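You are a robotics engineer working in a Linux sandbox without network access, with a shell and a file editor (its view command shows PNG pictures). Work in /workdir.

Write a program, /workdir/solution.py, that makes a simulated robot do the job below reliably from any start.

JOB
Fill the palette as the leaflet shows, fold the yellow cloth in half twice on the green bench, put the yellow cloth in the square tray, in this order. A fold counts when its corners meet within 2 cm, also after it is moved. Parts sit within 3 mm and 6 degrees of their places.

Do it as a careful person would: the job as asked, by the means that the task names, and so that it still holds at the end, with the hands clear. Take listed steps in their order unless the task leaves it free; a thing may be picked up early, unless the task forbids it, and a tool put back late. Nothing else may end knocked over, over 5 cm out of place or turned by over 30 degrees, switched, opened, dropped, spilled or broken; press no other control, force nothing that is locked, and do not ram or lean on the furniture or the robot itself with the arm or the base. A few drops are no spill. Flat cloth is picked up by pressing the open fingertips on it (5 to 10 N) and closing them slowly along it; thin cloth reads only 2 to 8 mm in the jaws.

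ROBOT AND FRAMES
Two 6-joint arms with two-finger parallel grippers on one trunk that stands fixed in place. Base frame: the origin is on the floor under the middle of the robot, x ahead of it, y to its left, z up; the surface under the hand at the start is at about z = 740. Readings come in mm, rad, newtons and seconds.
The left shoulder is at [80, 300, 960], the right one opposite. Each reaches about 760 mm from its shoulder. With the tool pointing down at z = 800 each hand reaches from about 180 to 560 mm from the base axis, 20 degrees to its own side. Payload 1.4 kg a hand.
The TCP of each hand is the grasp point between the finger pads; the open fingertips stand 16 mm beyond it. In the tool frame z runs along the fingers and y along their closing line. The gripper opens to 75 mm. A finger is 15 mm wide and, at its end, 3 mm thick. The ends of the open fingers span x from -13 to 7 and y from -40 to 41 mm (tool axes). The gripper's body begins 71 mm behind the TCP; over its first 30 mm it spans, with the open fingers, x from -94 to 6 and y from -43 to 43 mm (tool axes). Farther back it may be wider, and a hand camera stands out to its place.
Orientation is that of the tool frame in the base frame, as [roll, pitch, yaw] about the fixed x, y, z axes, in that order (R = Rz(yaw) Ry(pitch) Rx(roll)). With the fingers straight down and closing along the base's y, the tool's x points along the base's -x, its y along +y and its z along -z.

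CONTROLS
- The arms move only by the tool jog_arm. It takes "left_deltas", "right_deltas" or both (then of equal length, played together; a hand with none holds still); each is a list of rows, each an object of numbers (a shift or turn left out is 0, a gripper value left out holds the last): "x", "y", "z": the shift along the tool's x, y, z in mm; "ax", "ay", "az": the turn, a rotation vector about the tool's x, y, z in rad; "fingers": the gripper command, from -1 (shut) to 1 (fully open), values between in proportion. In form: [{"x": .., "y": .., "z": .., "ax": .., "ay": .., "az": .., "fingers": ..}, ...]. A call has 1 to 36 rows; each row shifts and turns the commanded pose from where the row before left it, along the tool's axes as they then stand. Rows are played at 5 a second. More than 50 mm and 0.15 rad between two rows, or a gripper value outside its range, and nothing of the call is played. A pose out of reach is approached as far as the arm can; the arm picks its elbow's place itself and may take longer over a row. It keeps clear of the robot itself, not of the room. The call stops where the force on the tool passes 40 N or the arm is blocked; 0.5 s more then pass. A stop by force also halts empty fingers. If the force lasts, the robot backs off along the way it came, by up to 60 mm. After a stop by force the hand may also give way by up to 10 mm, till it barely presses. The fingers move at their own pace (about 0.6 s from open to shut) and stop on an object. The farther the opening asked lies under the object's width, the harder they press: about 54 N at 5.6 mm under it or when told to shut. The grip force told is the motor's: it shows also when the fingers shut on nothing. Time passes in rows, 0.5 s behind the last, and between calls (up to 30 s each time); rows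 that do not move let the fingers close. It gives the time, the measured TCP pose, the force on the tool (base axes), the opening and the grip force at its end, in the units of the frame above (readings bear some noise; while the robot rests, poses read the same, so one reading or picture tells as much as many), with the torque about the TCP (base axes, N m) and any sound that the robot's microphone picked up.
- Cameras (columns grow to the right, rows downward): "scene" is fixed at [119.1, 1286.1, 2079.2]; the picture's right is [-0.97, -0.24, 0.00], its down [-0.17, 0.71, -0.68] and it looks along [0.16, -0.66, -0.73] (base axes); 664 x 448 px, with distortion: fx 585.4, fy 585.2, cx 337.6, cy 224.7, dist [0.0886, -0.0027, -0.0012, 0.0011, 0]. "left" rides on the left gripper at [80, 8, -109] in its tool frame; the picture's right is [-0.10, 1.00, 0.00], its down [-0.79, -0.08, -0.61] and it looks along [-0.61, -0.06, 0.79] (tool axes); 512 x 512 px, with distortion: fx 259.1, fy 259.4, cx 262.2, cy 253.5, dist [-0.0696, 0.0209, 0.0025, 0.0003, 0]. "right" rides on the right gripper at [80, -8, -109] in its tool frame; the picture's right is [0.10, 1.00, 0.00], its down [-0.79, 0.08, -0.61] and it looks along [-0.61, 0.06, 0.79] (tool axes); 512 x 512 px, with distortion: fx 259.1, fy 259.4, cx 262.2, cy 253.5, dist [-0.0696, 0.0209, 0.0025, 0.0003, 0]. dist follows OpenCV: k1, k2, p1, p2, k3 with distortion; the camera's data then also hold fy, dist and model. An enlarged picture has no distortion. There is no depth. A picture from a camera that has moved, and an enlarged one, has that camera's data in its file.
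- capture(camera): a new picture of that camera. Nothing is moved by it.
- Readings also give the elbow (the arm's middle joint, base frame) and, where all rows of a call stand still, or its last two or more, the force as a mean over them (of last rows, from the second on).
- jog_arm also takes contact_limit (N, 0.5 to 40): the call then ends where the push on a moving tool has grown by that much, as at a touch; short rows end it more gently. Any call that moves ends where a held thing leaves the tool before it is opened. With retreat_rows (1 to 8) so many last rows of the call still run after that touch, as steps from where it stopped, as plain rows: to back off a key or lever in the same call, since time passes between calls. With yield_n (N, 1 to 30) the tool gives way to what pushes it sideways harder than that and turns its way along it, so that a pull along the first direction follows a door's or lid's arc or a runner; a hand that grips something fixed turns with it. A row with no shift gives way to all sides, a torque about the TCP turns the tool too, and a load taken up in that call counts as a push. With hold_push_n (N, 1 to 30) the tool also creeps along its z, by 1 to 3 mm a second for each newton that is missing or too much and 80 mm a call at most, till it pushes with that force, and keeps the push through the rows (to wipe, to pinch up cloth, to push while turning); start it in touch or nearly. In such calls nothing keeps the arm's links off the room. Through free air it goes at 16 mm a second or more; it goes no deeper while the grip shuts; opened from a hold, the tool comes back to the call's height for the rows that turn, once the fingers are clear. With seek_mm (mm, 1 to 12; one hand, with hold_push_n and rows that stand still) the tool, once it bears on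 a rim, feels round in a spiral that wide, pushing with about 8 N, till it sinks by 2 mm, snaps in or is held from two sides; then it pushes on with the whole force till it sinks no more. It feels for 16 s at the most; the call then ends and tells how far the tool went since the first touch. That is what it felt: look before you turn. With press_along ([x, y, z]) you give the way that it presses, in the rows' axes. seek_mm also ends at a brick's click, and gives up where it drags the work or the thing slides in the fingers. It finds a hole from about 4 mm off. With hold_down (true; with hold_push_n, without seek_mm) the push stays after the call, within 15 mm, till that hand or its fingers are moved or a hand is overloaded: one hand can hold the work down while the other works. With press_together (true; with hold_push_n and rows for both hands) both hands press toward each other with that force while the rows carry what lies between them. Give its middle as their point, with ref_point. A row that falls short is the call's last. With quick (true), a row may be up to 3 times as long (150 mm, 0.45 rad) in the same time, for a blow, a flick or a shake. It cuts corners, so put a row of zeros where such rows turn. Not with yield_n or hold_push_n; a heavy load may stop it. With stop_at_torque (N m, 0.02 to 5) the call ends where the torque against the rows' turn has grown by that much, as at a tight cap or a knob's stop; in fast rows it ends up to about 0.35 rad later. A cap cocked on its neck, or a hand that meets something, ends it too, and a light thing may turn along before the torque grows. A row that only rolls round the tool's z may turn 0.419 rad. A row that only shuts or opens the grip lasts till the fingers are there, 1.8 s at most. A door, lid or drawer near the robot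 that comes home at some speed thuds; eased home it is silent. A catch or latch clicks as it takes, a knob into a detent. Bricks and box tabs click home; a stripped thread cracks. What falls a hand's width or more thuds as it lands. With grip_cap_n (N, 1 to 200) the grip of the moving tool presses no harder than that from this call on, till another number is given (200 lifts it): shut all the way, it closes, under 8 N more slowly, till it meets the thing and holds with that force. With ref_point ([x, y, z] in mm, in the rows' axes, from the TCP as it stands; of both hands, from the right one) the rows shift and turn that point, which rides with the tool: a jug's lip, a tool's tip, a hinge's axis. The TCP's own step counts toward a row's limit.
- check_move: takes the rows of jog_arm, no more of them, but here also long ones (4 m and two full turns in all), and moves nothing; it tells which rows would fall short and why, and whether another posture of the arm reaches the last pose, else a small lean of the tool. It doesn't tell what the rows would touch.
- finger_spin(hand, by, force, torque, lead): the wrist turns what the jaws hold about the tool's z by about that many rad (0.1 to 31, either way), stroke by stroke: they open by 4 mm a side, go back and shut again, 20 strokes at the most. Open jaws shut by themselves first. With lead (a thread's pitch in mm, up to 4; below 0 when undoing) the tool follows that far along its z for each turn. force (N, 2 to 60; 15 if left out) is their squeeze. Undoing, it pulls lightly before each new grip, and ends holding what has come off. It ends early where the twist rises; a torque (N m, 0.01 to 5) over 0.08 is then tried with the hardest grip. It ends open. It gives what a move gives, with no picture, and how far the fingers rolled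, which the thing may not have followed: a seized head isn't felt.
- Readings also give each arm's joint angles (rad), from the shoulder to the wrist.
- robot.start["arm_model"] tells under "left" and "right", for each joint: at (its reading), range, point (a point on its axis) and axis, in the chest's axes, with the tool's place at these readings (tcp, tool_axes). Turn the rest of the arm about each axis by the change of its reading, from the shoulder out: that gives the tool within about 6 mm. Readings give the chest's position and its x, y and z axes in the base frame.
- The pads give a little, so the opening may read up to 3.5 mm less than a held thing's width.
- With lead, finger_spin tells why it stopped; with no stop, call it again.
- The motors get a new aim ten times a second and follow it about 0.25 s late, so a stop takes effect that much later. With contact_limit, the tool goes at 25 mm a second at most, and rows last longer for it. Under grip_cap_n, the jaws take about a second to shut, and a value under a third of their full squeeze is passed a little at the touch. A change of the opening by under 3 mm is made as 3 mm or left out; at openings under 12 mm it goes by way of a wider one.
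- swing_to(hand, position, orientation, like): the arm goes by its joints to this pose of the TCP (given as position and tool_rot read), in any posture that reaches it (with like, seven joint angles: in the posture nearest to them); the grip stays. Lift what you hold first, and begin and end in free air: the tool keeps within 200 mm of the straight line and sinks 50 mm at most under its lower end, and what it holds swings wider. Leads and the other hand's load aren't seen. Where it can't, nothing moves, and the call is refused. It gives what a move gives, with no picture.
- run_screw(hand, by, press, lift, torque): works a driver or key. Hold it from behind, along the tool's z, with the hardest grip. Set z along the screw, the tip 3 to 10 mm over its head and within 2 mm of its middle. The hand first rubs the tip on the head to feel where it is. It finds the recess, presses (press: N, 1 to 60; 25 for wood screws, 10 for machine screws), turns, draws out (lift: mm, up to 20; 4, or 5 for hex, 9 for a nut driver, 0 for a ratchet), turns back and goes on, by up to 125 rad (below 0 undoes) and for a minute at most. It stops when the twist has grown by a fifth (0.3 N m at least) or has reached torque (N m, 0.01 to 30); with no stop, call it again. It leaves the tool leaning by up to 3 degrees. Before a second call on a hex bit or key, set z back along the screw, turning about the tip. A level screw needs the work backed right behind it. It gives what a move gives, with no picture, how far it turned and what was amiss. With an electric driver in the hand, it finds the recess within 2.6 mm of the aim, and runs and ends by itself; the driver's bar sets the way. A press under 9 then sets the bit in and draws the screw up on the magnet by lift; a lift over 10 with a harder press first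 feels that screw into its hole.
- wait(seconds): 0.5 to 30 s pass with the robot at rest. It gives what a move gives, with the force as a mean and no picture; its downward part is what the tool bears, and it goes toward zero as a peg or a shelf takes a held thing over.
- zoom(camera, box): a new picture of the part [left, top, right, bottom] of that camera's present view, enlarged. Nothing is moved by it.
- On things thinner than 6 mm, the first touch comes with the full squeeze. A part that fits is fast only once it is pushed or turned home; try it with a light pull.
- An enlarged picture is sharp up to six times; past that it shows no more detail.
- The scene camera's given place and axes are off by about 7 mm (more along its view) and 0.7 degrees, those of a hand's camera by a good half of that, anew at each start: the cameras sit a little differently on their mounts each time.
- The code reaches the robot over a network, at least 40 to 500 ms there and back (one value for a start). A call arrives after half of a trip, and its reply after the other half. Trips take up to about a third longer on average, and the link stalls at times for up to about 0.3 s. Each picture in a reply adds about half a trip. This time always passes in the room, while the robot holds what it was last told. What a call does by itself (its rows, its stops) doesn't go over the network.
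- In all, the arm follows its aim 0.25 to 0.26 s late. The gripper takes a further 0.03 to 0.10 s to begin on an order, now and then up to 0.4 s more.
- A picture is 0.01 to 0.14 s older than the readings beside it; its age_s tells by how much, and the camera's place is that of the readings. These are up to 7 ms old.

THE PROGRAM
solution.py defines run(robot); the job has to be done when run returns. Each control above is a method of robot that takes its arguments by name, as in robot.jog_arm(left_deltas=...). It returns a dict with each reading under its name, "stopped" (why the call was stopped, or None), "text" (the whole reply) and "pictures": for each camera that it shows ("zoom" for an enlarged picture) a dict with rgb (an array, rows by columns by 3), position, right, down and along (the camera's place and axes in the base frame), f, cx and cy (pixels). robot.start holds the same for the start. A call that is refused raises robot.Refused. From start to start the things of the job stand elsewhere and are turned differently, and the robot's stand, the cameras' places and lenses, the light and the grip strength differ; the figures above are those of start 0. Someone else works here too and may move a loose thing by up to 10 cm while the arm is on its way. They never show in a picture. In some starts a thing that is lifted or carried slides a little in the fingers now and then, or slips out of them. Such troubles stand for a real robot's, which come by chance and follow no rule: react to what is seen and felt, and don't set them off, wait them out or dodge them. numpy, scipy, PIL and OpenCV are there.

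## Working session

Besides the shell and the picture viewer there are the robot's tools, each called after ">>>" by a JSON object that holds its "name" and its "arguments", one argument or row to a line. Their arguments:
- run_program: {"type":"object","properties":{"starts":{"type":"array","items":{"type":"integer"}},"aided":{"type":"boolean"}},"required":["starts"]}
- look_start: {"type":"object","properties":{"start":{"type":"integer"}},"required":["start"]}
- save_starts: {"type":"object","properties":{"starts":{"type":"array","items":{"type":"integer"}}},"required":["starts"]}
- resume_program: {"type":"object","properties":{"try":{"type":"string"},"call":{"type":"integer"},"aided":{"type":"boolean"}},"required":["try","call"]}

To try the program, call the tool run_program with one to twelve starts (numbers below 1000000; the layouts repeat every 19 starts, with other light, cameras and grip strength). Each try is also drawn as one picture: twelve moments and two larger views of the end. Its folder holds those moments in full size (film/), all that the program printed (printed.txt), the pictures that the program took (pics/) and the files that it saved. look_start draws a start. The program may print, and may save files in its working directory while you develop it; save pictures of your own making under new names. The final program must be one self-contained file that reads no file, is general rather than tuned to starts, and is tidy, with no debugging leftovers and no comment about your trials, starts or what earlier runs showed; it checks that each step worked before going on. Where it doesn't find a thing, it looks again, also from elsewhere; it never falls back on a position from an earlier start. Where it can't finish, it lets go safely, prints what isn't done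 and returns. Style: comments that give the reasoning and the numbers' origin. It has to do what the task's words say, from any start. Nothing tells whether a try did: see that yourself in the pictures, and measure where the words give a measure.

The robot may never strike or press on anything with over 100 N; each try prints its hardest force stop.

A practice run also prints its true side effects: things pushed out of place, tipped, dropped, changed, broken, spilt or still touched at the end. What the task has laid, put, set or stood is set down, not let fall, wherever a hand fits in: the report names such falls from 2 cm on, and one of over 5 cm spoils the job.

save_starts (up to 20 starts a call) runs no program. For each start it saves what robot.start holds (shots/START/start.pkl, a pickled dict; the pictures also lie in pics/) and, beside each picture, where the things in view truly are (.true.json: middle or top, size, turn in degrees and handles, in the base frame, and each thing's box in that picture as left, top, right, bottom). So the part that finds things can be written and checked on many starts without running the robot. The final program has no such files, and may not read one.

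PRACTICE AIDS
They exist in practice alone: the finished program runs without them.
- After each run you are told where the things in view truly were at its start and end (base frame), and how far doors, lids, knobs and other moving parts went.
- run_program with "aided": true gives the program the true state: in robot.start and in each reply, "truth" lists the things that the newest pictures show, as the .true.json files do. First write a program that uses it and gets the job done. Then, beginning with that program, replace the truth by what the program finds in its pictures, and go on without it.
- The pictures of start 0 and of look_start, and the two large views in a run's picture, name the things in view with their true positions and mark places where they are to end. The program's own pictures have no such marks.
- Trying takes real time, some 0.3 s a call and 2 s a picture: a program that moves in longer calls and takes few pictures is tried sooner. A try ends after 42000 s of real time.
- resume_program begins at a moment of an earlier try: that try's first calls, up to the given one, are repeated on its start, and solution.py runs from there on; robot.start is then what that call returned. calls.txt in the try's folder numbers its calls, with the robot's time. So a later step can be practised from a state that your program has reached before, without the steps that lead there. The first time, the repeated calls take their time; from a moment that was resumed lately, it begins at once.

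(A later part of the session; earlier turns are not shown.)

>>> {"name": "run_program", "arguments": {
  "starts": [0,2,6,9,19,26,25,28,38,44,47,7],
  "aided": true
}}

```text
start 0: the program ran to its end; ended at 390 s after 299 calls; force stops 0; side effects: quay tray was pushed out of place; quay cloth is still touched; picture: runs/036_start0/film.png
truly, at the start (base frame, mm): china palette middle [254.0, 324.0, 748.0], turned -87.0 degrees; yellow paint pan middle [501.0, 333.0, 749.0], turned 176.0 degrees; orange paint pan middle [309.0, 170.0, 749.0], turned 100.0 degrees; red paint pan middle [450.0, 298.0, 758.0], turned 0.0 degrees; purple paint pan middle [443.0, 368.0, 758.0], turned 105.0 degrees; blue paint pan middle [463.0, 200.0, 755.0], turned -171.0 degrees; green paint pan middle [395.0, 299.0, 758.0], turned 86.0 degrees; brown paint pan middle [467.0, 443.0, 758.0], turned 19.0 degrees; black paint pan middle [366.0, 158.0, 749.0], turned -22.0 degrees; yellow cloth middle [393.0, 13.0, 759.0], its own corners [[321.0, 6.0, 741.0], [405.0, -57.0, 741.0], [456.0, -59.0, 741.0], [457.0, 156.0, 741.0]], 27% lying open; green bench top [550.0, 250.0, 740.0], turned -90.0 degrees; square tray top [305.0, -291.0, 745.0], turned -82.0 degrees; pan board middle [415.0, 330.0, 744.0], turned -90.0 degrees; square tray middle [305.0, -291.0, 755.0], turned -82.0 degrees
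truly, at the end (base frame, mm): china palette middle [254.0, 324.0, 748.0], turned -87.0 degrees; yellow paint pan middle [501.0, 333.0, 749.0], turned 176.0 degrees; orange paint pan middle [273.0, 383.0, 765.0], turned 90.0 degrees; red paint pan middle [450.0, 298.0, 758.0], turned 0.0 degrees; purple paint pan middle [443.0, 368.0, 758.0], turned 105.0 degrees; blue paint pan middle [279.0, 343.0, 765.0], turned -92.0 degrees; brown paint pan middle [467.0, 443.0, 758.0], turned 19.0 degrees; yellow cloth middle [328.0, 103.0, 745.0], its own corners [[261.0, 173.0, 741.0], [217.0, 133.0, 752.0], [238.0, 126.0, 749.0], [269.0, 173.0, 751.0]], 28% lying open; green bench top [550.0, 250.0, 740.0], turned -90.0 degrees; square tray top [365.0, -311.0, 745.0], turned -90.0 degrees; pan board middle [415.0, 330.0, 744.0], turned -90.0 degrees; square tray middle [365.0, -311.0, 755.0], turned -90.0 degrees
rounds 1 H 10 0 fold1 [ 5. 11.] call 173 1601
fold2 32 0 2 [2] [20. 25. 31. 34. 49. 53.] call 249 2870
pat [27. 29. 37. 39. 50. 60.]
terrace 41 [23. 42. 59. 76. 85. 89.]
EXC KeyboardInterrupt('watchdog time') [('main', 2421), ('put_in_tray', 2202), ('plough', 2124), ('DEV_PINCH2', 2378), ('pinch', 949), ('press', 947), ('send', 262), ('g', 2229)]
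real 3303 389.7

start 2: the program ran to its end; ended at 304 s after 194 calls; force stops 0; side effects: quay tray was pushed out of place; picture: runs/036_start2/film.png
truly, at the start (base frame, mm): china palette middle [308.0, 375.0, 748.0], turned -95.0 degrees; yellow paint pan middle [577.0, 383.0, 749.0], turned 132.0 degrees; orange paint pan middle [397.0, 215.0, 749.0], turned -163.0 degrees; red paint pan middle [500.0, 348.0, 758.0], turned 0.0 degrees; purple paint pan middle [479.0, 419.0, 758.0], turned -91.0 degrees; blue paint pan middle [472.0, 226.0, 749.0], turned -121.0 degrees; green paint pan middle [441.0, 356.0, 758.0], turned 65.0 degrees; brown paint pan middle [548.0, 498.0, 754.0], turned 169.0 degrees; black paint pan middle [314.0, 205.0, 749.0], turned 27.0 degrees; yellow cloth middle [431.0, 45.0, 760.0], its own corners [[369.0, 46.0, 741.0], [443.0, -25.0, 741.0], [477.0, -25.0, 741.0], [461.0, 190.0, 741.0]], 28% lying open; green bench top [600.0, 300.0, 740.0], turned -90.0 degrees; square tray top [325.0, -214.0, 745.0], turned -85.0 degrees; square tray middle [325.0, -214.0, 755.0], turned -85.0 degrees; pan board middle [465.0, 380.0, 744.0], turned -90.0 degrees
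truly, at the end (base frame, mm): china palette middle [308.0, 375.0, 748.0], turned -95.0 degrees; yellow paint pan middle [577.0, 383.0, 749.0], turned 132.0 degrees; orange paint pan middle [338.0, 433.0, 765.0], turned -90.0 degrees; red paint pan middle [500.0, 348.0, 758.0], turned 0.0 degrees; purple paint pan middle [479.0, 419.0, 758.0], turned -91.0 degrees; blue paint pan middle [472.0, 226.0, 749.0], turned -121.0 degrees; green paint pan middle [441.0, 356.0, 758.0], turned 65.0 degrees; brown paint pan middle [548.0, 498.0, 754.0], turned 169.0 degrees; black paint pan middle [335.0, 389.0, 765.0], turned 89.0 degrees; yellow cloth middle [548.0, 41.0, 749.0], its own corners [[355.0, 5.0, 741.0], [583.0, -128.0, 741.0], [525.0, 91.0, 741.0], [531.0, 116.0, 744.0]], 60% lying open; green bench top [600.0, 300.0, 740.0], turned -90.0 degrees; square tray top [363.0, -310.0, 745.0], turned -90.0 degrees; pan board middle [465.0, 380.0, 744.0], turned -90.0 degrees; palette leaflet middle [785.0, 270.0, 873.0], turned -69.0 degrees; square tray middle [363.0, -310.0, 755.0], turned -90.0 degrees; painted wood block middle [470.0, -300.0, 563.0], turned -90.0 degrees
not flat
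real 2798 304.2

start 6: the program ran to its end; ended at 211 s after 156 calls; force stops 0; side effects: quay tray was pushed out of place; picture: runs/036_start6/film.png
truly, at the start (base frame, mm): china palette middle [308.0, 319.0, 748.0], turned -83.0 degrees; yellow paint pan middle [583.0, 380.0, 749.0], turned 164.0 degrees; orange paint pan middle [419.0, 216.0, 749.0], turned -5.0 degrees; red paint pan middle [509.0, 373.0, 758.0], turned 118.0 degrees; purple paint pan middle [517.0, 426.0, 758.0], turned -71.0 degrees; blue paint pan middle [560.0, 216.0, 749.0], turned -49.0 degrees; green paint pan middle [430.0, 411.0, 758.0], turned 0.0 degrees; brown paint pan middle [503.0, 499.0, 758.0], turned 125.0 degrees; black paint pan middle [433.0, 314.0, 758.0], turned 170.0 degrees; yellow cloth middle [404.0, 81.0, 760.0], its own corners [[336.0, 107.0, 741.0], [390.0, 15.0, 741.0], [444.0, -7.0, 741.0], [530.0, 174.0, 741.0]], 25% lying open; green bench top [600.0, 300.0, 740.0], turned -90.0 degrees; square tray top [339.0, -134.0, 745.0], turned -94.0 degrees; square tray middle [339.0, -134.0, 755.0], turned -94.0 degrees; pan board middle [465.0, 380.0, 744.0], turned -90.0 degrees
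truly, at the end (base frame, mm): china palette middle [308.0, 319.0, 748.0], turned -83.0 degrees; yellow paint pan middle [583.0, 380.0, 749.0], turned 164.0 degrees; orange paint pan middle [419.0, 216.0, 749.0], turned -5.0 degrees; red paint pan middle [509.0, 373.0, 758.0], turned 118.0 degrees; purple paint pan middle [517.0, 426.0, 758.0], turned -71.0 degrees; blue paint pan middle [560.0, 216.0, 749.0], turned -49.0 degrees; green paint pan middle [430.0, 411.0, 758.0], turned 0.0 degrees; brown paint pan middle [503.0, 499.0, 758.0], turned 125.0 degrees; black paint pan middle [433.0, 314.0, 758.0], turned 170.0 degrees; yellow cloth middle [350.0, 28.0, 742.0], its own corners [[343.0, 183.0, 749.0], [341.0, -126.0, 755.0], [276.0, -126.0, 741.0], [281.0, 182.0, 744.0]], 47% lying open; green bench top [600.0, 300.0, 740.0], turned -90.0 degrees; square tray top [365.0, -310.0, 745.0], turned -90.0 degrees; square tray middle [365.0, -310.0, 755.0], turned -90.0 degrees; pan board middle [465.0, 380.0, 744.0], turned -90.0 degrees
rounds 1 H 10 4 fold1 [62. 66.] call 156 1582
real 1582 210.4

start 9: the program ran to its end; ended at 317 s after 242 calls; force stops 0; side effects: quay tray was pushed out of place; quay cloth is still touched; picture: runs/036_start9/film.png
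truly, at the start (base frame, mm): china palette middle [354.0, 339.0, 748.0], turned -90.0 degrees; yellow paint pan middle [645.0, 393.0, 749.0], turned -19.0 degrees; orange paint pan middle [433.0, 200.0, 749.0], turned -57.0 degrees; red paint pan middle [541.0, 381.0, 758.0], turned -19.0 degrees; purple paint pan middle [480.0, 474.0, 758.0], turned -90.0 degrees; blue paint pan middle [550.0, 285.0, 758.0], turned -90.0 degrees; green paint pan middle [502.0, 204.0, 749.0], turned -137.0 degrees; brown paint pan middle [569.0, 480.0, 758.0], turned -53.0 degrees; black paint pan middle [480.0, 348.0, 758.0], turned -90.0 degrees; yellow cloth middle [432.0, 95.0, 759.0], its own corners [[364.0, 108.0, 741.0], [425.0, 18.0, 741.0], [474.0, 13.0, 741.0], [548.0, 186.0, 743.0]], 24% lying open; green bench top [650.0, 300.0, 740.0], turned -90.0 degrees; square tray top [395.0, -236.0, 745.0], turned -99.0 degrees; pan board middle [515.0, 380.0, 744.0], turned -90.0 degrees; square tray middle [395.0, -236.0, 755.0], turned -99.0 degrees
truly, at the end (base frame, mm): china palette middle [354.0, 339.0, 748.0], turned -90.0 degrees; yellow paint pan middle [645.0, 393.0, 749.0], turned -19.0 degrees; orange paint pan middle [381.0, 396.0, 765.0], turned -90.0 degrees; red paint pan middle [541.0, 381.0, 758.0], turned -19.0 degrees; purple paint pan middle [480.0, 474.0, 758.0], turned -90.0 degrees; blue paint pan middle [550.0, 285.0, 758.0], turned -90.0 degrees; green paint pan middle [380.0, 354.0, 765.0], turned -91.0 degrees; brown paint pan middle [569.0, 480.0, 758.0], turned -53.0 degrees; black paint pan middle [480.0, 348.0, 758.0], turned -90.0 degrees; yellow cloth middle [334.0, -25.0, 745.0], its own corners [[288.0, 135.0, 741.0], [296.0,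 -158.0, 741.0], [311.0, -149.0, 752.0], [291.0, 133.0, 741.0]], 45% lying open; green bench top [650.0, 300.0, 740.0], turned -90.0 degrees; square tray top [376.0, -304.0, 745.0], turned -90.0 degrees; square tray middle [376.0, -304.0, 755.0], turned -90.0 degrees
rounds 1 H 15 0 fold1 [5. 8.] call 174 1777
EXC Disturbed("the cloth isn't where it was") [('main', 2410), ('fold_again', 2150), ('plough', 2119)]
real 2716 317.1

start 19: the program ran to its end; ended at 406 s after 242 calls; force stops 0; side effects: quay tray was pushed out of place; quay cloth is still touched; picture: runs/036_start19/film.png
truly, at the start (base frame, mm): china palette middle [254.0, 324.0, 748.0], turned -87.0 degrees; yellow paint pan middle [501.0, 333.0, 749.0], turned 176.0 degrees; orange paint pan middle [309.0, 170.0, 749.0], turned 100.0 degrees; red paint pan middle [450.0, 298.0, 758.0], turned 0.0 degrees; purple paint pan middle [443.0, 368.0, 758.0], turned 105.0 degrees; blue paint pan middle [463.0, 200.0, 755.0], turned -171.0 degrees; green paint pan middle [395.0, 299.0, 758.0], turned 86.0 degrees; brown paint pan middle [467.0, 443.0, 758.0], turned 19.0 degrees; black paint pan middle [366.0, 158.0, 749.0], turned -22.0 degrees; yellow cloth middle [393.0, 13.0, 759.0], its own corners [[321.0, 6.0, 741.0], [405.0, -57.0, 741.0], [456.0, -59.0, 741.0], [457.0, 156.0, 741.0]], 27% lying open; green bench top [550.0, 250.0, 740.0], turned -90.0 degrees; square tray top [305.0, -291.0, 745.0], turned -82.0 degrees; pan board middle [415.0, 330.0, 744.0], turned -90.0 degrees; square tray middle [305.0, -291.0, 755.0], turned -82.0 degrees
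truly, at the end (base frame, mm): china palette middle [254.0, 324.0, 748.0], turned -87.0 degrees; yellow paint pan middle [501.0, 333.0, 749.0], turned 176.0 degrees; orange paint pan middle [275.0, 384.0, 765.0], turned 90.0 degrees; red paint pan middle [450.0, 298.0, 758.0], turned 0.0 degrees; purple paint pan middle [443.0, 368.0, 758.0], turned 105.0 degrees; blue paint pan middle [275.0, 342.0, 765.0], turned -91.0 degrees; green paint pan middle [395.0, 299.0, 758.0], turned 86.0 degrees; brown paint pan middle [467.0, 443.0, 758.0], turned 19.0 degrees; black paint pan middle [279.0, 296.0, 765.0], turned 90.0 degrees; yellow cloth middle [335.0, 9.0, 743.0], its own corners [[254.0, 152.0, 745.0], [275.0, -150.0, 745.0], [270.0, -133.0, 741.0], [299.0, 155.0, 741.0]], 48% lying open; green bench top [550.0, 250.0, 740.0], turned -90.0 degrees; square tray top [363.0, -312.0, 745.0], turned -90.0 degrees; square tray middle [363.0, -312.0, 755.0], turned -90.0 degrees
rounds 1 H 10 -5 fold1 [ 2. 32.] call 183 2674
EXC KeyboardInterrupt('watchdog time') [('main', 2410), ('fold_again', 2148), ('plough', 2124), ('DEV_PINCH2', 2389), ('rep', 2385), ('look', 2239), ('look', 340), ('g', 2229)]
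real 3314 405.7

start 26: the program ran to its end; ended at 373 s after 237 calls; force stops 0; side effects: quay tray was pushed out of place; picture: runs/036_start26/film.png
truly, at the start (base frame, mm): china palette middle [255.0, 320.0, 748.0], turned -90.0 degrees; yellow paint pan middle [425.0, 325.0, 758.0], turned -51.0 degrees; orange paint pan middle [317.0, 171.0, 749.0], turned -30.0 degrees; red paint pan middle [441.0, 168.0, 749.0], turned -30.0 degrees; purple paint pan middle [347.0, 429.0, 758.0], turned 177.0 degrees; blue paint pan middle [531.0, 336.0, 749.0], turned 86.0 degrees; green paint pan middle [367.0, 355.0, 758.0], turned 16.0 degrees; brown paint pan middle [484.0, 436.0, 758.0], turned -150.0 degrees; black paint pan middle [384.0, 149.0, 749.0], turned -83.0 degrees; yellow cloth middle [395.0, 17.0, 760.0], its own corners [[338.0, 48.0, 741.0], [375.0, -58.0, 741.0], [427.0, -63.0, 742.0], [515.0, 122.0, 741.0]], 28% lying open; green bench top [550.0, 250.0, 740.0], turned -90.0 degrees; square tray top [301.0, -227.0, 745.0], turned -81.0 degrees; pan board middle [413.0, 334.0, 744.0], turned -91.0 degrees; square tray middle [301.0, -227.0, 755.0], turned -81.0 degrees; palette leaflet middle [720.0, 333.0, 873.0], turned -94.0 degrees
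truly, at the end (base frame, mm): china palette middle [255.0, 320.0, 748.0], turned -90.0 degrees; yellow paint pan middle [425.0, 325.0, 758.0], turned -51.0 degrees; orange paint pan middle [278.0, 377.0, 765.0], turned -92.0 degrees; red paint pan middle [276.0, 333.0, 765.0], turned -91.0 degrees; purple paint pan middle [347.0, 429.0, 758.0], turned 177.0 degrees; blue paint pan middle [531.0, 336.0, 749.0], turned 86.0 degrees; green paint pan middle [367.0, 355.0, 758.0], turned 16.0 degrees; brown paint pan middle [484.0, 436.0, 758.0], turned -150.0 degrees; black paint pan middle [276.0, 289.0, 765.0], turned -90.0 degrees; yellow cloth middle [481.0, 7.0, 747.0], its own corners [[313.0, 126.0, 743.0], [393.0, -140.0, 741.0], [597.0, -99.0, 747.0], [583.0, 168.0, 741.0]], 71% lying open; green bench top [550.0, 250.0, 740.0], turned -90.0 degrees; square tray top [367.0, -310.0, 745.0], turned -90.0 degrees; palette leaflet middle [720.0, 333.0, 873.0], turned -94.0 degrees; pan board middle [413.0, 334.0, 744.0], turned -91.0 degrees; square tray middle [367.0, -310.0, 755.0], turned -90.0 degrees
not flat
real 2647 372.9

start 25: the program ran to its end; ended at 271 s after 224 calls; force stops 0; side effects: quay tray was pushed out of place; quay cloth is still touched; picture: runs/036_start25/film.png
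truly, at the start (base frame, mm): china palette middle [308.0, 319.0, 748.0], turned -83.0 degrees; yellow paint pan middle [583.0, 380.0, 749.0], turned 164.0 degrees; orange paint pan middle [419.0, 216.0, 749.0], turned -5.0 degrees; red paint pan middle [509.0, 373.0, 758.0], turned 118.0 degrees; purple paint pan middle [517.0, 426.0, 758.0], turned -71.0 degrees; blue paint pan middle [560.0, 216.0, 749.0], turned -49.0 degrees; green paint pan middle [430.0, 411.0, 758.0], turned 0.0 degrees; brown paint pan middle [503.0, 499.0, 758.0], turned 125.0 degrees; black paint pan middle [433.0, 314.0, 758.0], turned 170.0 degrees; yellow cloth middle [404.0, 81.0, 760.0], its own corners [[336.0, 107.0, 741.0], [390.0, 15.0, 741.0], [444.0, -7.0, 741.0], [530.0, 174.0, 741.0]], 25% lying open; green bench top [600.0, 300.0, 740.0], turned -90.0 degrees; square tray top [339.0, -134.0, 745.0], turned -94.0 degrees; square tray middle [339.0, -134.0, 755.0], turned -94.0 degrees; pan board middle [465.0, 380.0, 744.0], turned -90.0 degrees
truly, at the end (base frame, mm): china palette middle [308.0, 319.0, 748.0], turned -83.0 degrees; yellow paint pan middle [583.0, 380.0, 749.0], turned 164.0 degrees; orange paint pan middle [419.0, 216.0, 749.0], turned -5.0 degrees; red paint pan middle [509.0, 373.0, 758.0], turned 118.0 degrees; purple paint pan middle [517.0, 426.0, 758.0], turned -71.0 degrees; blue paint pan middle [560.0, 216.0, 749.0], turned -49.0 degrees; green paint pan middle [430.0, 411.0, 758.0], turned 0.0 degrees; brown paint pan middle [503.0, 499.0, 758.0], turned 125.0 degrees; black paint pan middle [433.0, 314.0, 758.0], turned 170.0 degrees; yellow cloth middle [349.0, -13.0, 745.0], its own corners [[261.0, 120.0, 742.0], [309.0, -107.0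, 786.0], [304.0, -114.0, 780.0], [281.0, 128.0, 749.0]], 43% lying open; green bench top [600.0, 300.0, 740.0], turned -90.0 degrees; square tray middle [368.0, -311.0, 755.0], turned -90.0 degrees
rounds 1 H 10 0 fold1 [5. 8.] call 158 1588
EXC Disturbed("the cloth isn't where it was") [('main', 2410), ('fold_again', 2150), ('plough', 2119)]
real 2475 270.9

start 28: the program ran to its end; ended at 347 s after 234 calls; force stops 0; side effects: quay tray was pushed out of place; quay cloth is still touched; picture: runs/036_start28/film.png
truly, at the start (base frame, mm): china palette middle [354.0, 339.0, 748.0], turned -90.0 degrees; yellow paint pan middle [645.0, 393.0, 749.0], turned -19.0 degrees; orange paint pan middle [433.0, 200.0, 749.0], turned -57.0 degrees; red paint pan middle [541.0, 381.0, 758.0], turned -19.0 degrees; purple paint pan middle [480.0, 474.0, 758.0], turned -90.0 degrees; blue paint pan middle [550.0, 285.0, 758.0], turned -90.0 degrees; green paint pan middle [502.0, 204.0, 749.0], turned -137.0 degrees; brown paint pan middle [569.0, 480.0, 758.0], turned -53.0 degrees; black paint pan middle [480.0, 348.0, 758.0], turned -90.0 degrees; yellow cloth middle [432.0, 95.0, 759.0], its own corners [[364.0, 108.0, 741.0], [425.0, 18.0, 741.0], [474.0, 13.0, 741.0], [548.0, 186.0, 743.0]], 24% lying open; green bench top [650.0, 300.0, 740.0], turned -90.0 degrees; square tray top [395.0, -236.0, 745.0], turned -99.0 degrees; pan board middle [515.0, 380.0, 744.0], turned -90.0 degrees; square tray middle [395.0, -236.0, 755.0], turned -99.0 degrees
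truly, at the end (base frame, mm): china palette middle [354.0, 339.0, 748.0], turned -90.0 degrees; yellow paint pan middle [645.0, 393.0, 749.0], turned -19.0 degrees; orange paint pan middle [384.0, 397.0, 765.0], turned -89.0 degrees; red paint pan middle [541.0, 381.0, 758.0], turned -19.0 degrees; purple paint pan middle [480.0, 474.0, 758.0], turned -90.0 degrees; blue paint pan middle [550.0, 285.0, 758.0], turned -90.0 degrees; green paint pan middle [385.0, 348.0, 765.0], turned -94.0 degrees; brown paint pan middle [569.0, 480.0, 758.0], turned -53.0 degrees; black paint pan middle [480.0, 348.0, 758.0], turned -90.0 degrees; yellow cloth middle [319.0, -24.0, 743.0], its own corners [[253.0, 136.0, 741.0], [265.0, -159.0, 767.0], [242.0, -165.0, 741.0], [279.0, 135.0, 741.0]], 50% lying open; green bench top [650.0, 300.0, 740.0], turned -90.0 degrees; square tray top [373.0, -302.0, 745.0], turned -91.0 degrees; square tray middle [373.0, -302.0, 755.0], turned -91.0 degrees
rounds 1 H 15 -5 fold1 [ 4. 23.] call 168 1640
EXC Disturbed("the cloth isn't where it was") [('main', 2410), ('fold_again', 2150), ('plough', 2119)]
real 2705 346.7

start 38: the program ran to its end; ended at 300 s after 246 calls; force stops 0; side effects: quay tray was pushed out of place; quay cloth is still touched; picture: runs/036_start38/film.png
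truly, at the start (base frame, mm): china palette middle [254.0, 324.0, 748.0], turned -87.0 degrees; yellow paint pan middle [501.0, 333.0, 749.0], turned 176.0 degrees; orange paint pan middle [309.0, 170.0, 749.0], turned 100.0 degrees; red paint pan middle [450.0, 298.0, 758.0], turned 0.0 degrees; purple paint pan middle [443.0, 368.0, 758.0], turned 105.0 degrees; blue paint pan middle [463.0, 200.0, 755.0], turned -171.0 degrees; green paint pan middle [395.0, 299.0, 758.0], turned 86.0 degrees; brown paint pan middle [467.0, 443.0, 758.0], turned 19.0 degrees; black paint pan middle [366.0, 158.0, 749.0], turned -22.0 degrees; yellow cloth middle [393.0, 13.0, 759.0], its own corners [[321.0, 6.0, 741.0], [405.0, -57.0, 741.0], [456.0, -59.0, 741.0], [457.0, 156.0, 741.0]], 27% lying open; green bench top [550.0, 250.0, 740.0], turned -90.0 degrees; square tray top [305.0, -291.0, 745.0], turned -82.0 degrees; pan board middle [415.0, 330.0, 744.0], turned -90.0 degrees; square tray middle [305.0, -291.0, 755.0], turned -82.0 degrees
truly, at the end (base frame, mm): china palette middle [254.0, 324.0, 748.0], turned -87.0 degrees; yellow paint pan middle [501.0, 333.0, 749.0], turned 176.0 degrees; orange paint pan middle [280.0, 385.0, 765.0], turned 90.0 degrees; red paint pan middle [450.0, 298.0, 758.0], turned 0.0 degrees; purple paint pan middle [443.0, 368.0, 758.0], turned 105.0 degrees; blue paint pan middle [275.0, 341.0, 765.0], turned -89.0 degrees; green paint pan middle [395.0, 299.0, 758.0], turned 86.0 degrees; brown paint pan middle [467.0, 443.0, 758.0], turned 19.0 degrees; black paint pan middle [285.0, 300.0, 765.0], turned 95.0 degrees; yellow cloth middle [330.0, -8.0, 745.0], its own corners [[239.0, 124.0, 750.0], [298.0, -106.0, 770.0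], [298.0, -124.0, 764.0], [267.0, 138.0, 746.0]], 44% lying open; green bench top [550.0, 250.0, 740.0], turned -90.0 degrees; square tray middle [363.0, -311.0, 755.0], turned -90.0 degrees
rounds 1 H 10 4 fold1 [11. 11.] call 180 1709
EXC Disturbed("the cloth isn't where it was") [('main', 2410), ('fold_again', 2150), ('plough', 2119)]
real 2592 299.9

start 44: the program ran to its end; ended at 377 s after 259 calls; force stops 0; side effects: quay tray was pushed out of place; picture: runs/036_start44/film.png
truly, at the start (base frame, mm): china palette middle [308.0, 319.0, 748.0], turned -83.0 degrees; yellow paint pan middle [583.0, 380.0, 749.0], turned 164.0 degrees; orange paint pan middle [419.0, 216.0, 749.0], turned -5.0 degrees; red paint pan middle [509.0, 373.0, 758.0], turned 118.0 degrees; purple paint pan middle [517.0, 426.0, 758.0], turned -71.0 degrees; blue paint pan middle [560.0, 216.0, 749.0], turned -49.0 degrees; green paint pan middle [430.0, 411.0, 758.0], turned 0.0 degrees; brown paint pan middle [503.0, 499.0, 758.0], turned 125.0 degrees; black paint pan middle [433.0, 314.0, 758.0], turned 170.0 degrees; yellow cloth middle [404.0, 81.0, 760.0], its own corners [[336.0, 107.0, 741.0], [390.0, 15.0, 741.0], [444.0, -7.0, 741.0], [530.0, 174.0, 741.0]], 25% lying open; green bench top [600.0, 300.0, 740.0], turned -90.0 degrees; square tray top [339.0, -134.0, 745.0], turned -94.0 degrees; square tray middle [339.0, -134.0, 755.0], turned -94.0 degrees; pan board middle [465.0, 380.0, 744.0], turned -90.0 degrees
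truly, at the end (base frame, mm): china palette middle [308.0, 319.0, 748.0], turned -83.0 degrees; yellow paint pan middle [583.0, 380.0, 749.0], turned 164.0 degrees; orange paint pan middle [419.0, 216.0, 749.0], turned -5.0 degrees; red paint pan middle [509.0, 373.0, 758.0], turned 118.0 degrees; purple paint pan middle [517.0, 426.0, 758.0], turned -71.0 degrees; blue paint pan middle [560.0, 216.0, 749.0], turned -49.0 degrees; green paint pan middle [430.0, 411.0, 758.0], turned 0.0 degrees; brown paint pan middle [503.0, 499.0, 758.0], turned 125.0 degrees; black paint pan middle [433.0, 314.0, 758.0], turned 170.0 degrees; yellow cloth middle [334.0, 89.0, 748.0], its own corners [[276.0, 163.0, 741.0], [268.0, 175.0, 762.0], [362.0, 72.0, 765.0], [276.0, 155.0, 744.0]], 27% lying open; green bench top [600.0, 300.0, 740.0], turned -90.0 degrees; square tray top [365.0, -310.0, 745.0], turned -90.0 degrees; pan board middle [465.0, 380.0, 744.0], turned -90.0 degrees; square tray middle [365.0, -310.0, 755.0], turned -90.0 degrees
rounds 1 H 15 0 fold1 [ 5. 21.] call 207 1872
fold2 32 -0.45 2 [1] [  9.  25.  28. 121. 127. 139.] call 259 2711
real 2711 376.6

start 47: the program ran to its end; ended at 412 s after 255 calls; force stops 0; side effects: quay tray was pushed out of place; quay cloth is still touched; picture: runs/036_start47/film.png
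truly, at the start (base frame, mm): china palette middle [354.0, 339.0, 748.0], turned -90.0 degrees; yellow paint pan middle [645.0, 393.0, 749.0], turned -19.0 degrees; orange paint pan middle [433.0, 200.0, 749.0], turned -57.0 degrees; red paint pan middle [541.0, 381.0, 758.0], turned -19.0 degrees; purple paint pan middle [480.0, 474.0, 758.0], turned -90.0 degrees; blue paint pan middle [550.0, 285.0, 758.0], turned -90.0 degrees; green paint pan middle [502.0, 204.0, 749.0], turned -137.0 degrees; brown paint pan middle [569.0, 480.0, 758.0], turned -53.0 degrees; black paint pan middle [480.0, 348.0, 758.0], turned -90.0 degrees; yellow cloth middle [432.0, 95.0, 759.0], its own corners [[364.0, 108.0, 741.0], [425.0, 18.0, 741.0], [474.0, 13.0, 741.0], [548.0, 186.0, 743.0]], 24% lying open; green bench top [650.0, 300.0, 740.0], turned -90.0 degrees; square tray top [395.0, -236.0, 745.0], turned -99.0 degrees; pan board middle [515.0, 380.0, 744.0], turned -90.0 degrees; square tray middle [395.0, -236.0, 755.0], turned -99.0 degrees
truly, at the end (base frame, mm): china palette middle [354.0, 339.0, 748.0], turned -90.0 degrees; yellow paint pan middle [645.0, 393.0, 749.0], turned -19.0 degrees; orange paint pan middle [383.0, 397.0, 765.0], turned -90.0 degrees; red paint pan middle [541.0, 381.0, 758.0], turned -19.0 degrees; purple paint pan middle [480.0, 474.0, 758.0], turned -90.0 degrees; blue paint pan middle [550.0, 285.0, 758.0], turned -90.0 degrees; green paint pan middle [377.0, 356.0, 765.0], turned -91.0 degrees; brown paint pan middle [569.0, 480.0, 758.0], turned -53.0 degrees; black paint pan middle [480.0, 348.0, 758.0], turned -90.0 degrees; yellow cloth middle [346.0, 101.0, 748.0], its own corners [[256.0, 155.0, 741.0], [263.0,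 157.0, 745.0], [264.0, 147.0, 755.0], [276.0, 167.0, 741.0]], 20% lying open; green bench top [650.0, 300.0, 740.0], turned -90.0 degrees; square tray top [381.0, -306.0, 745.0], turned -91.0 degrees; square tray middle [381.0, -306.0, 755.0], turned -91.0 degrees; pan board middle [515.0, 380.0, 744.0], turned -90.0 degrees
rounds 1 H 10 -5 fold1 [12. 14.] call 164 2057
fold2 46 0 2 [1] [ 9. 15. 17. 18. 21. 29.] call 217 2964
terrace 23 [ 9. 17. 23. 39. 45. 49.]
EXC KeyboardInterrupt('watchdog time') [('main', 2421), ('put_in_tray', 2202), ('plough', 2126), ('play', 296), ('send', 262), ('g', 2229)]
real 3330 411.4

start 7: the program ran to its end; ended at 331 s after 189 calls; force stops 0; side effects: quay tray was pushed out of place; picture: runs/036_start7/film.png
truly, at the start (base frame, mm): china palette middle [255.0, 320.0, 748.0], turned -90.0 degrees; yellow paint pan middle [425.0, 325.0, 758.0], turned -51.0 degrees; orange paint pan middle [317.0, 171.0, 749.0], turned -30.0 degrees; red paint pan middle [441.0, 168.0, 749.0], turned -30.0 degrees; purple paint pan middle [347.0, 429.0, 758.0], turned 177.0 degrees; blue paint pan middle [531.0, 336.0, 749.0], turned 86.0 degrees; green paint pan middle [367.0, 355.0, 758.0], turned 16.0 degrees; brown paint pan middle [484.0, 436.0, 758.0], turned -150.0 degrees; black paint pan middle [384.0, 149.0, 749.0], turned -83.0 degrees; yellow cloth middle [395.0, 17.0, 760.0], its own corners [[338.0, 48.0, 741.0], [375.0, -58.0, 741.0], [427.0, -63.0, 742.0], [515.0, 122.0, 741.0]], 28% lying open; green bench top [550.0, 250.0, 740.0], turned -90.0 degrees; square tray top [301.0, -227.0, 745.0], turned -81.0 degrees; square tray middle [301.0, -227.0, 755.0], turned -81.0 degrees; pan board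 middle [413.0, 334.0, 744.0], turned -91.0 degrees
truly, at the end (base frame, mm): china palette middle [255.0, 320.0, 748.0], turned -90.0 degrees; yellow paint pan middle [425.0, 325.0, 758.0], turned -51.0 degrees; orange paint pan middle [282.0, 378.0, 765.0], turned -90.0 degrees; red paint pan middle [280.0, 332.0, 765.0], turned -90.0 degrees; purple paint pan middle [347.0, 429.0, 758.0], turned 177.0 degrees; blue paint pan middle [531.0, 336.0, 749.0], turned 86.0 degrees; green paint pan middle [367.0, 355.0, 758.0], turned 16.0 degrees; brown paint pan middle [484.0, 436.0, 758.0], turned -150.0 degrees; black paint pan middle [282.0, 292.0, 765.0], turned -90.0 degrees; yellow cloth middle [443.0, 21.0, 743.0], its own corners [[280.0, 165.0, 745.0], [340.0, -102.0, 741.0], [596.0, -122.0, 741.0], [585.0, 182.0, 741.0]], 88% lying open; green bench top [550.0, 250.0, 740.0], turned -90.0 degrees; square tray top [356.0, -308.0, 745.0], turned -91.0 degrees; pan board middle [413.0, 334.0, 744.0], turned -91.0 degrees; palette leaflet middle [720.0, 333.0, 873.0], turned -94.0 degrees; square tray middle [356.0, -308.0, 755.0], turned -91.0 degrees
not flat
real 2453 330.4
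```

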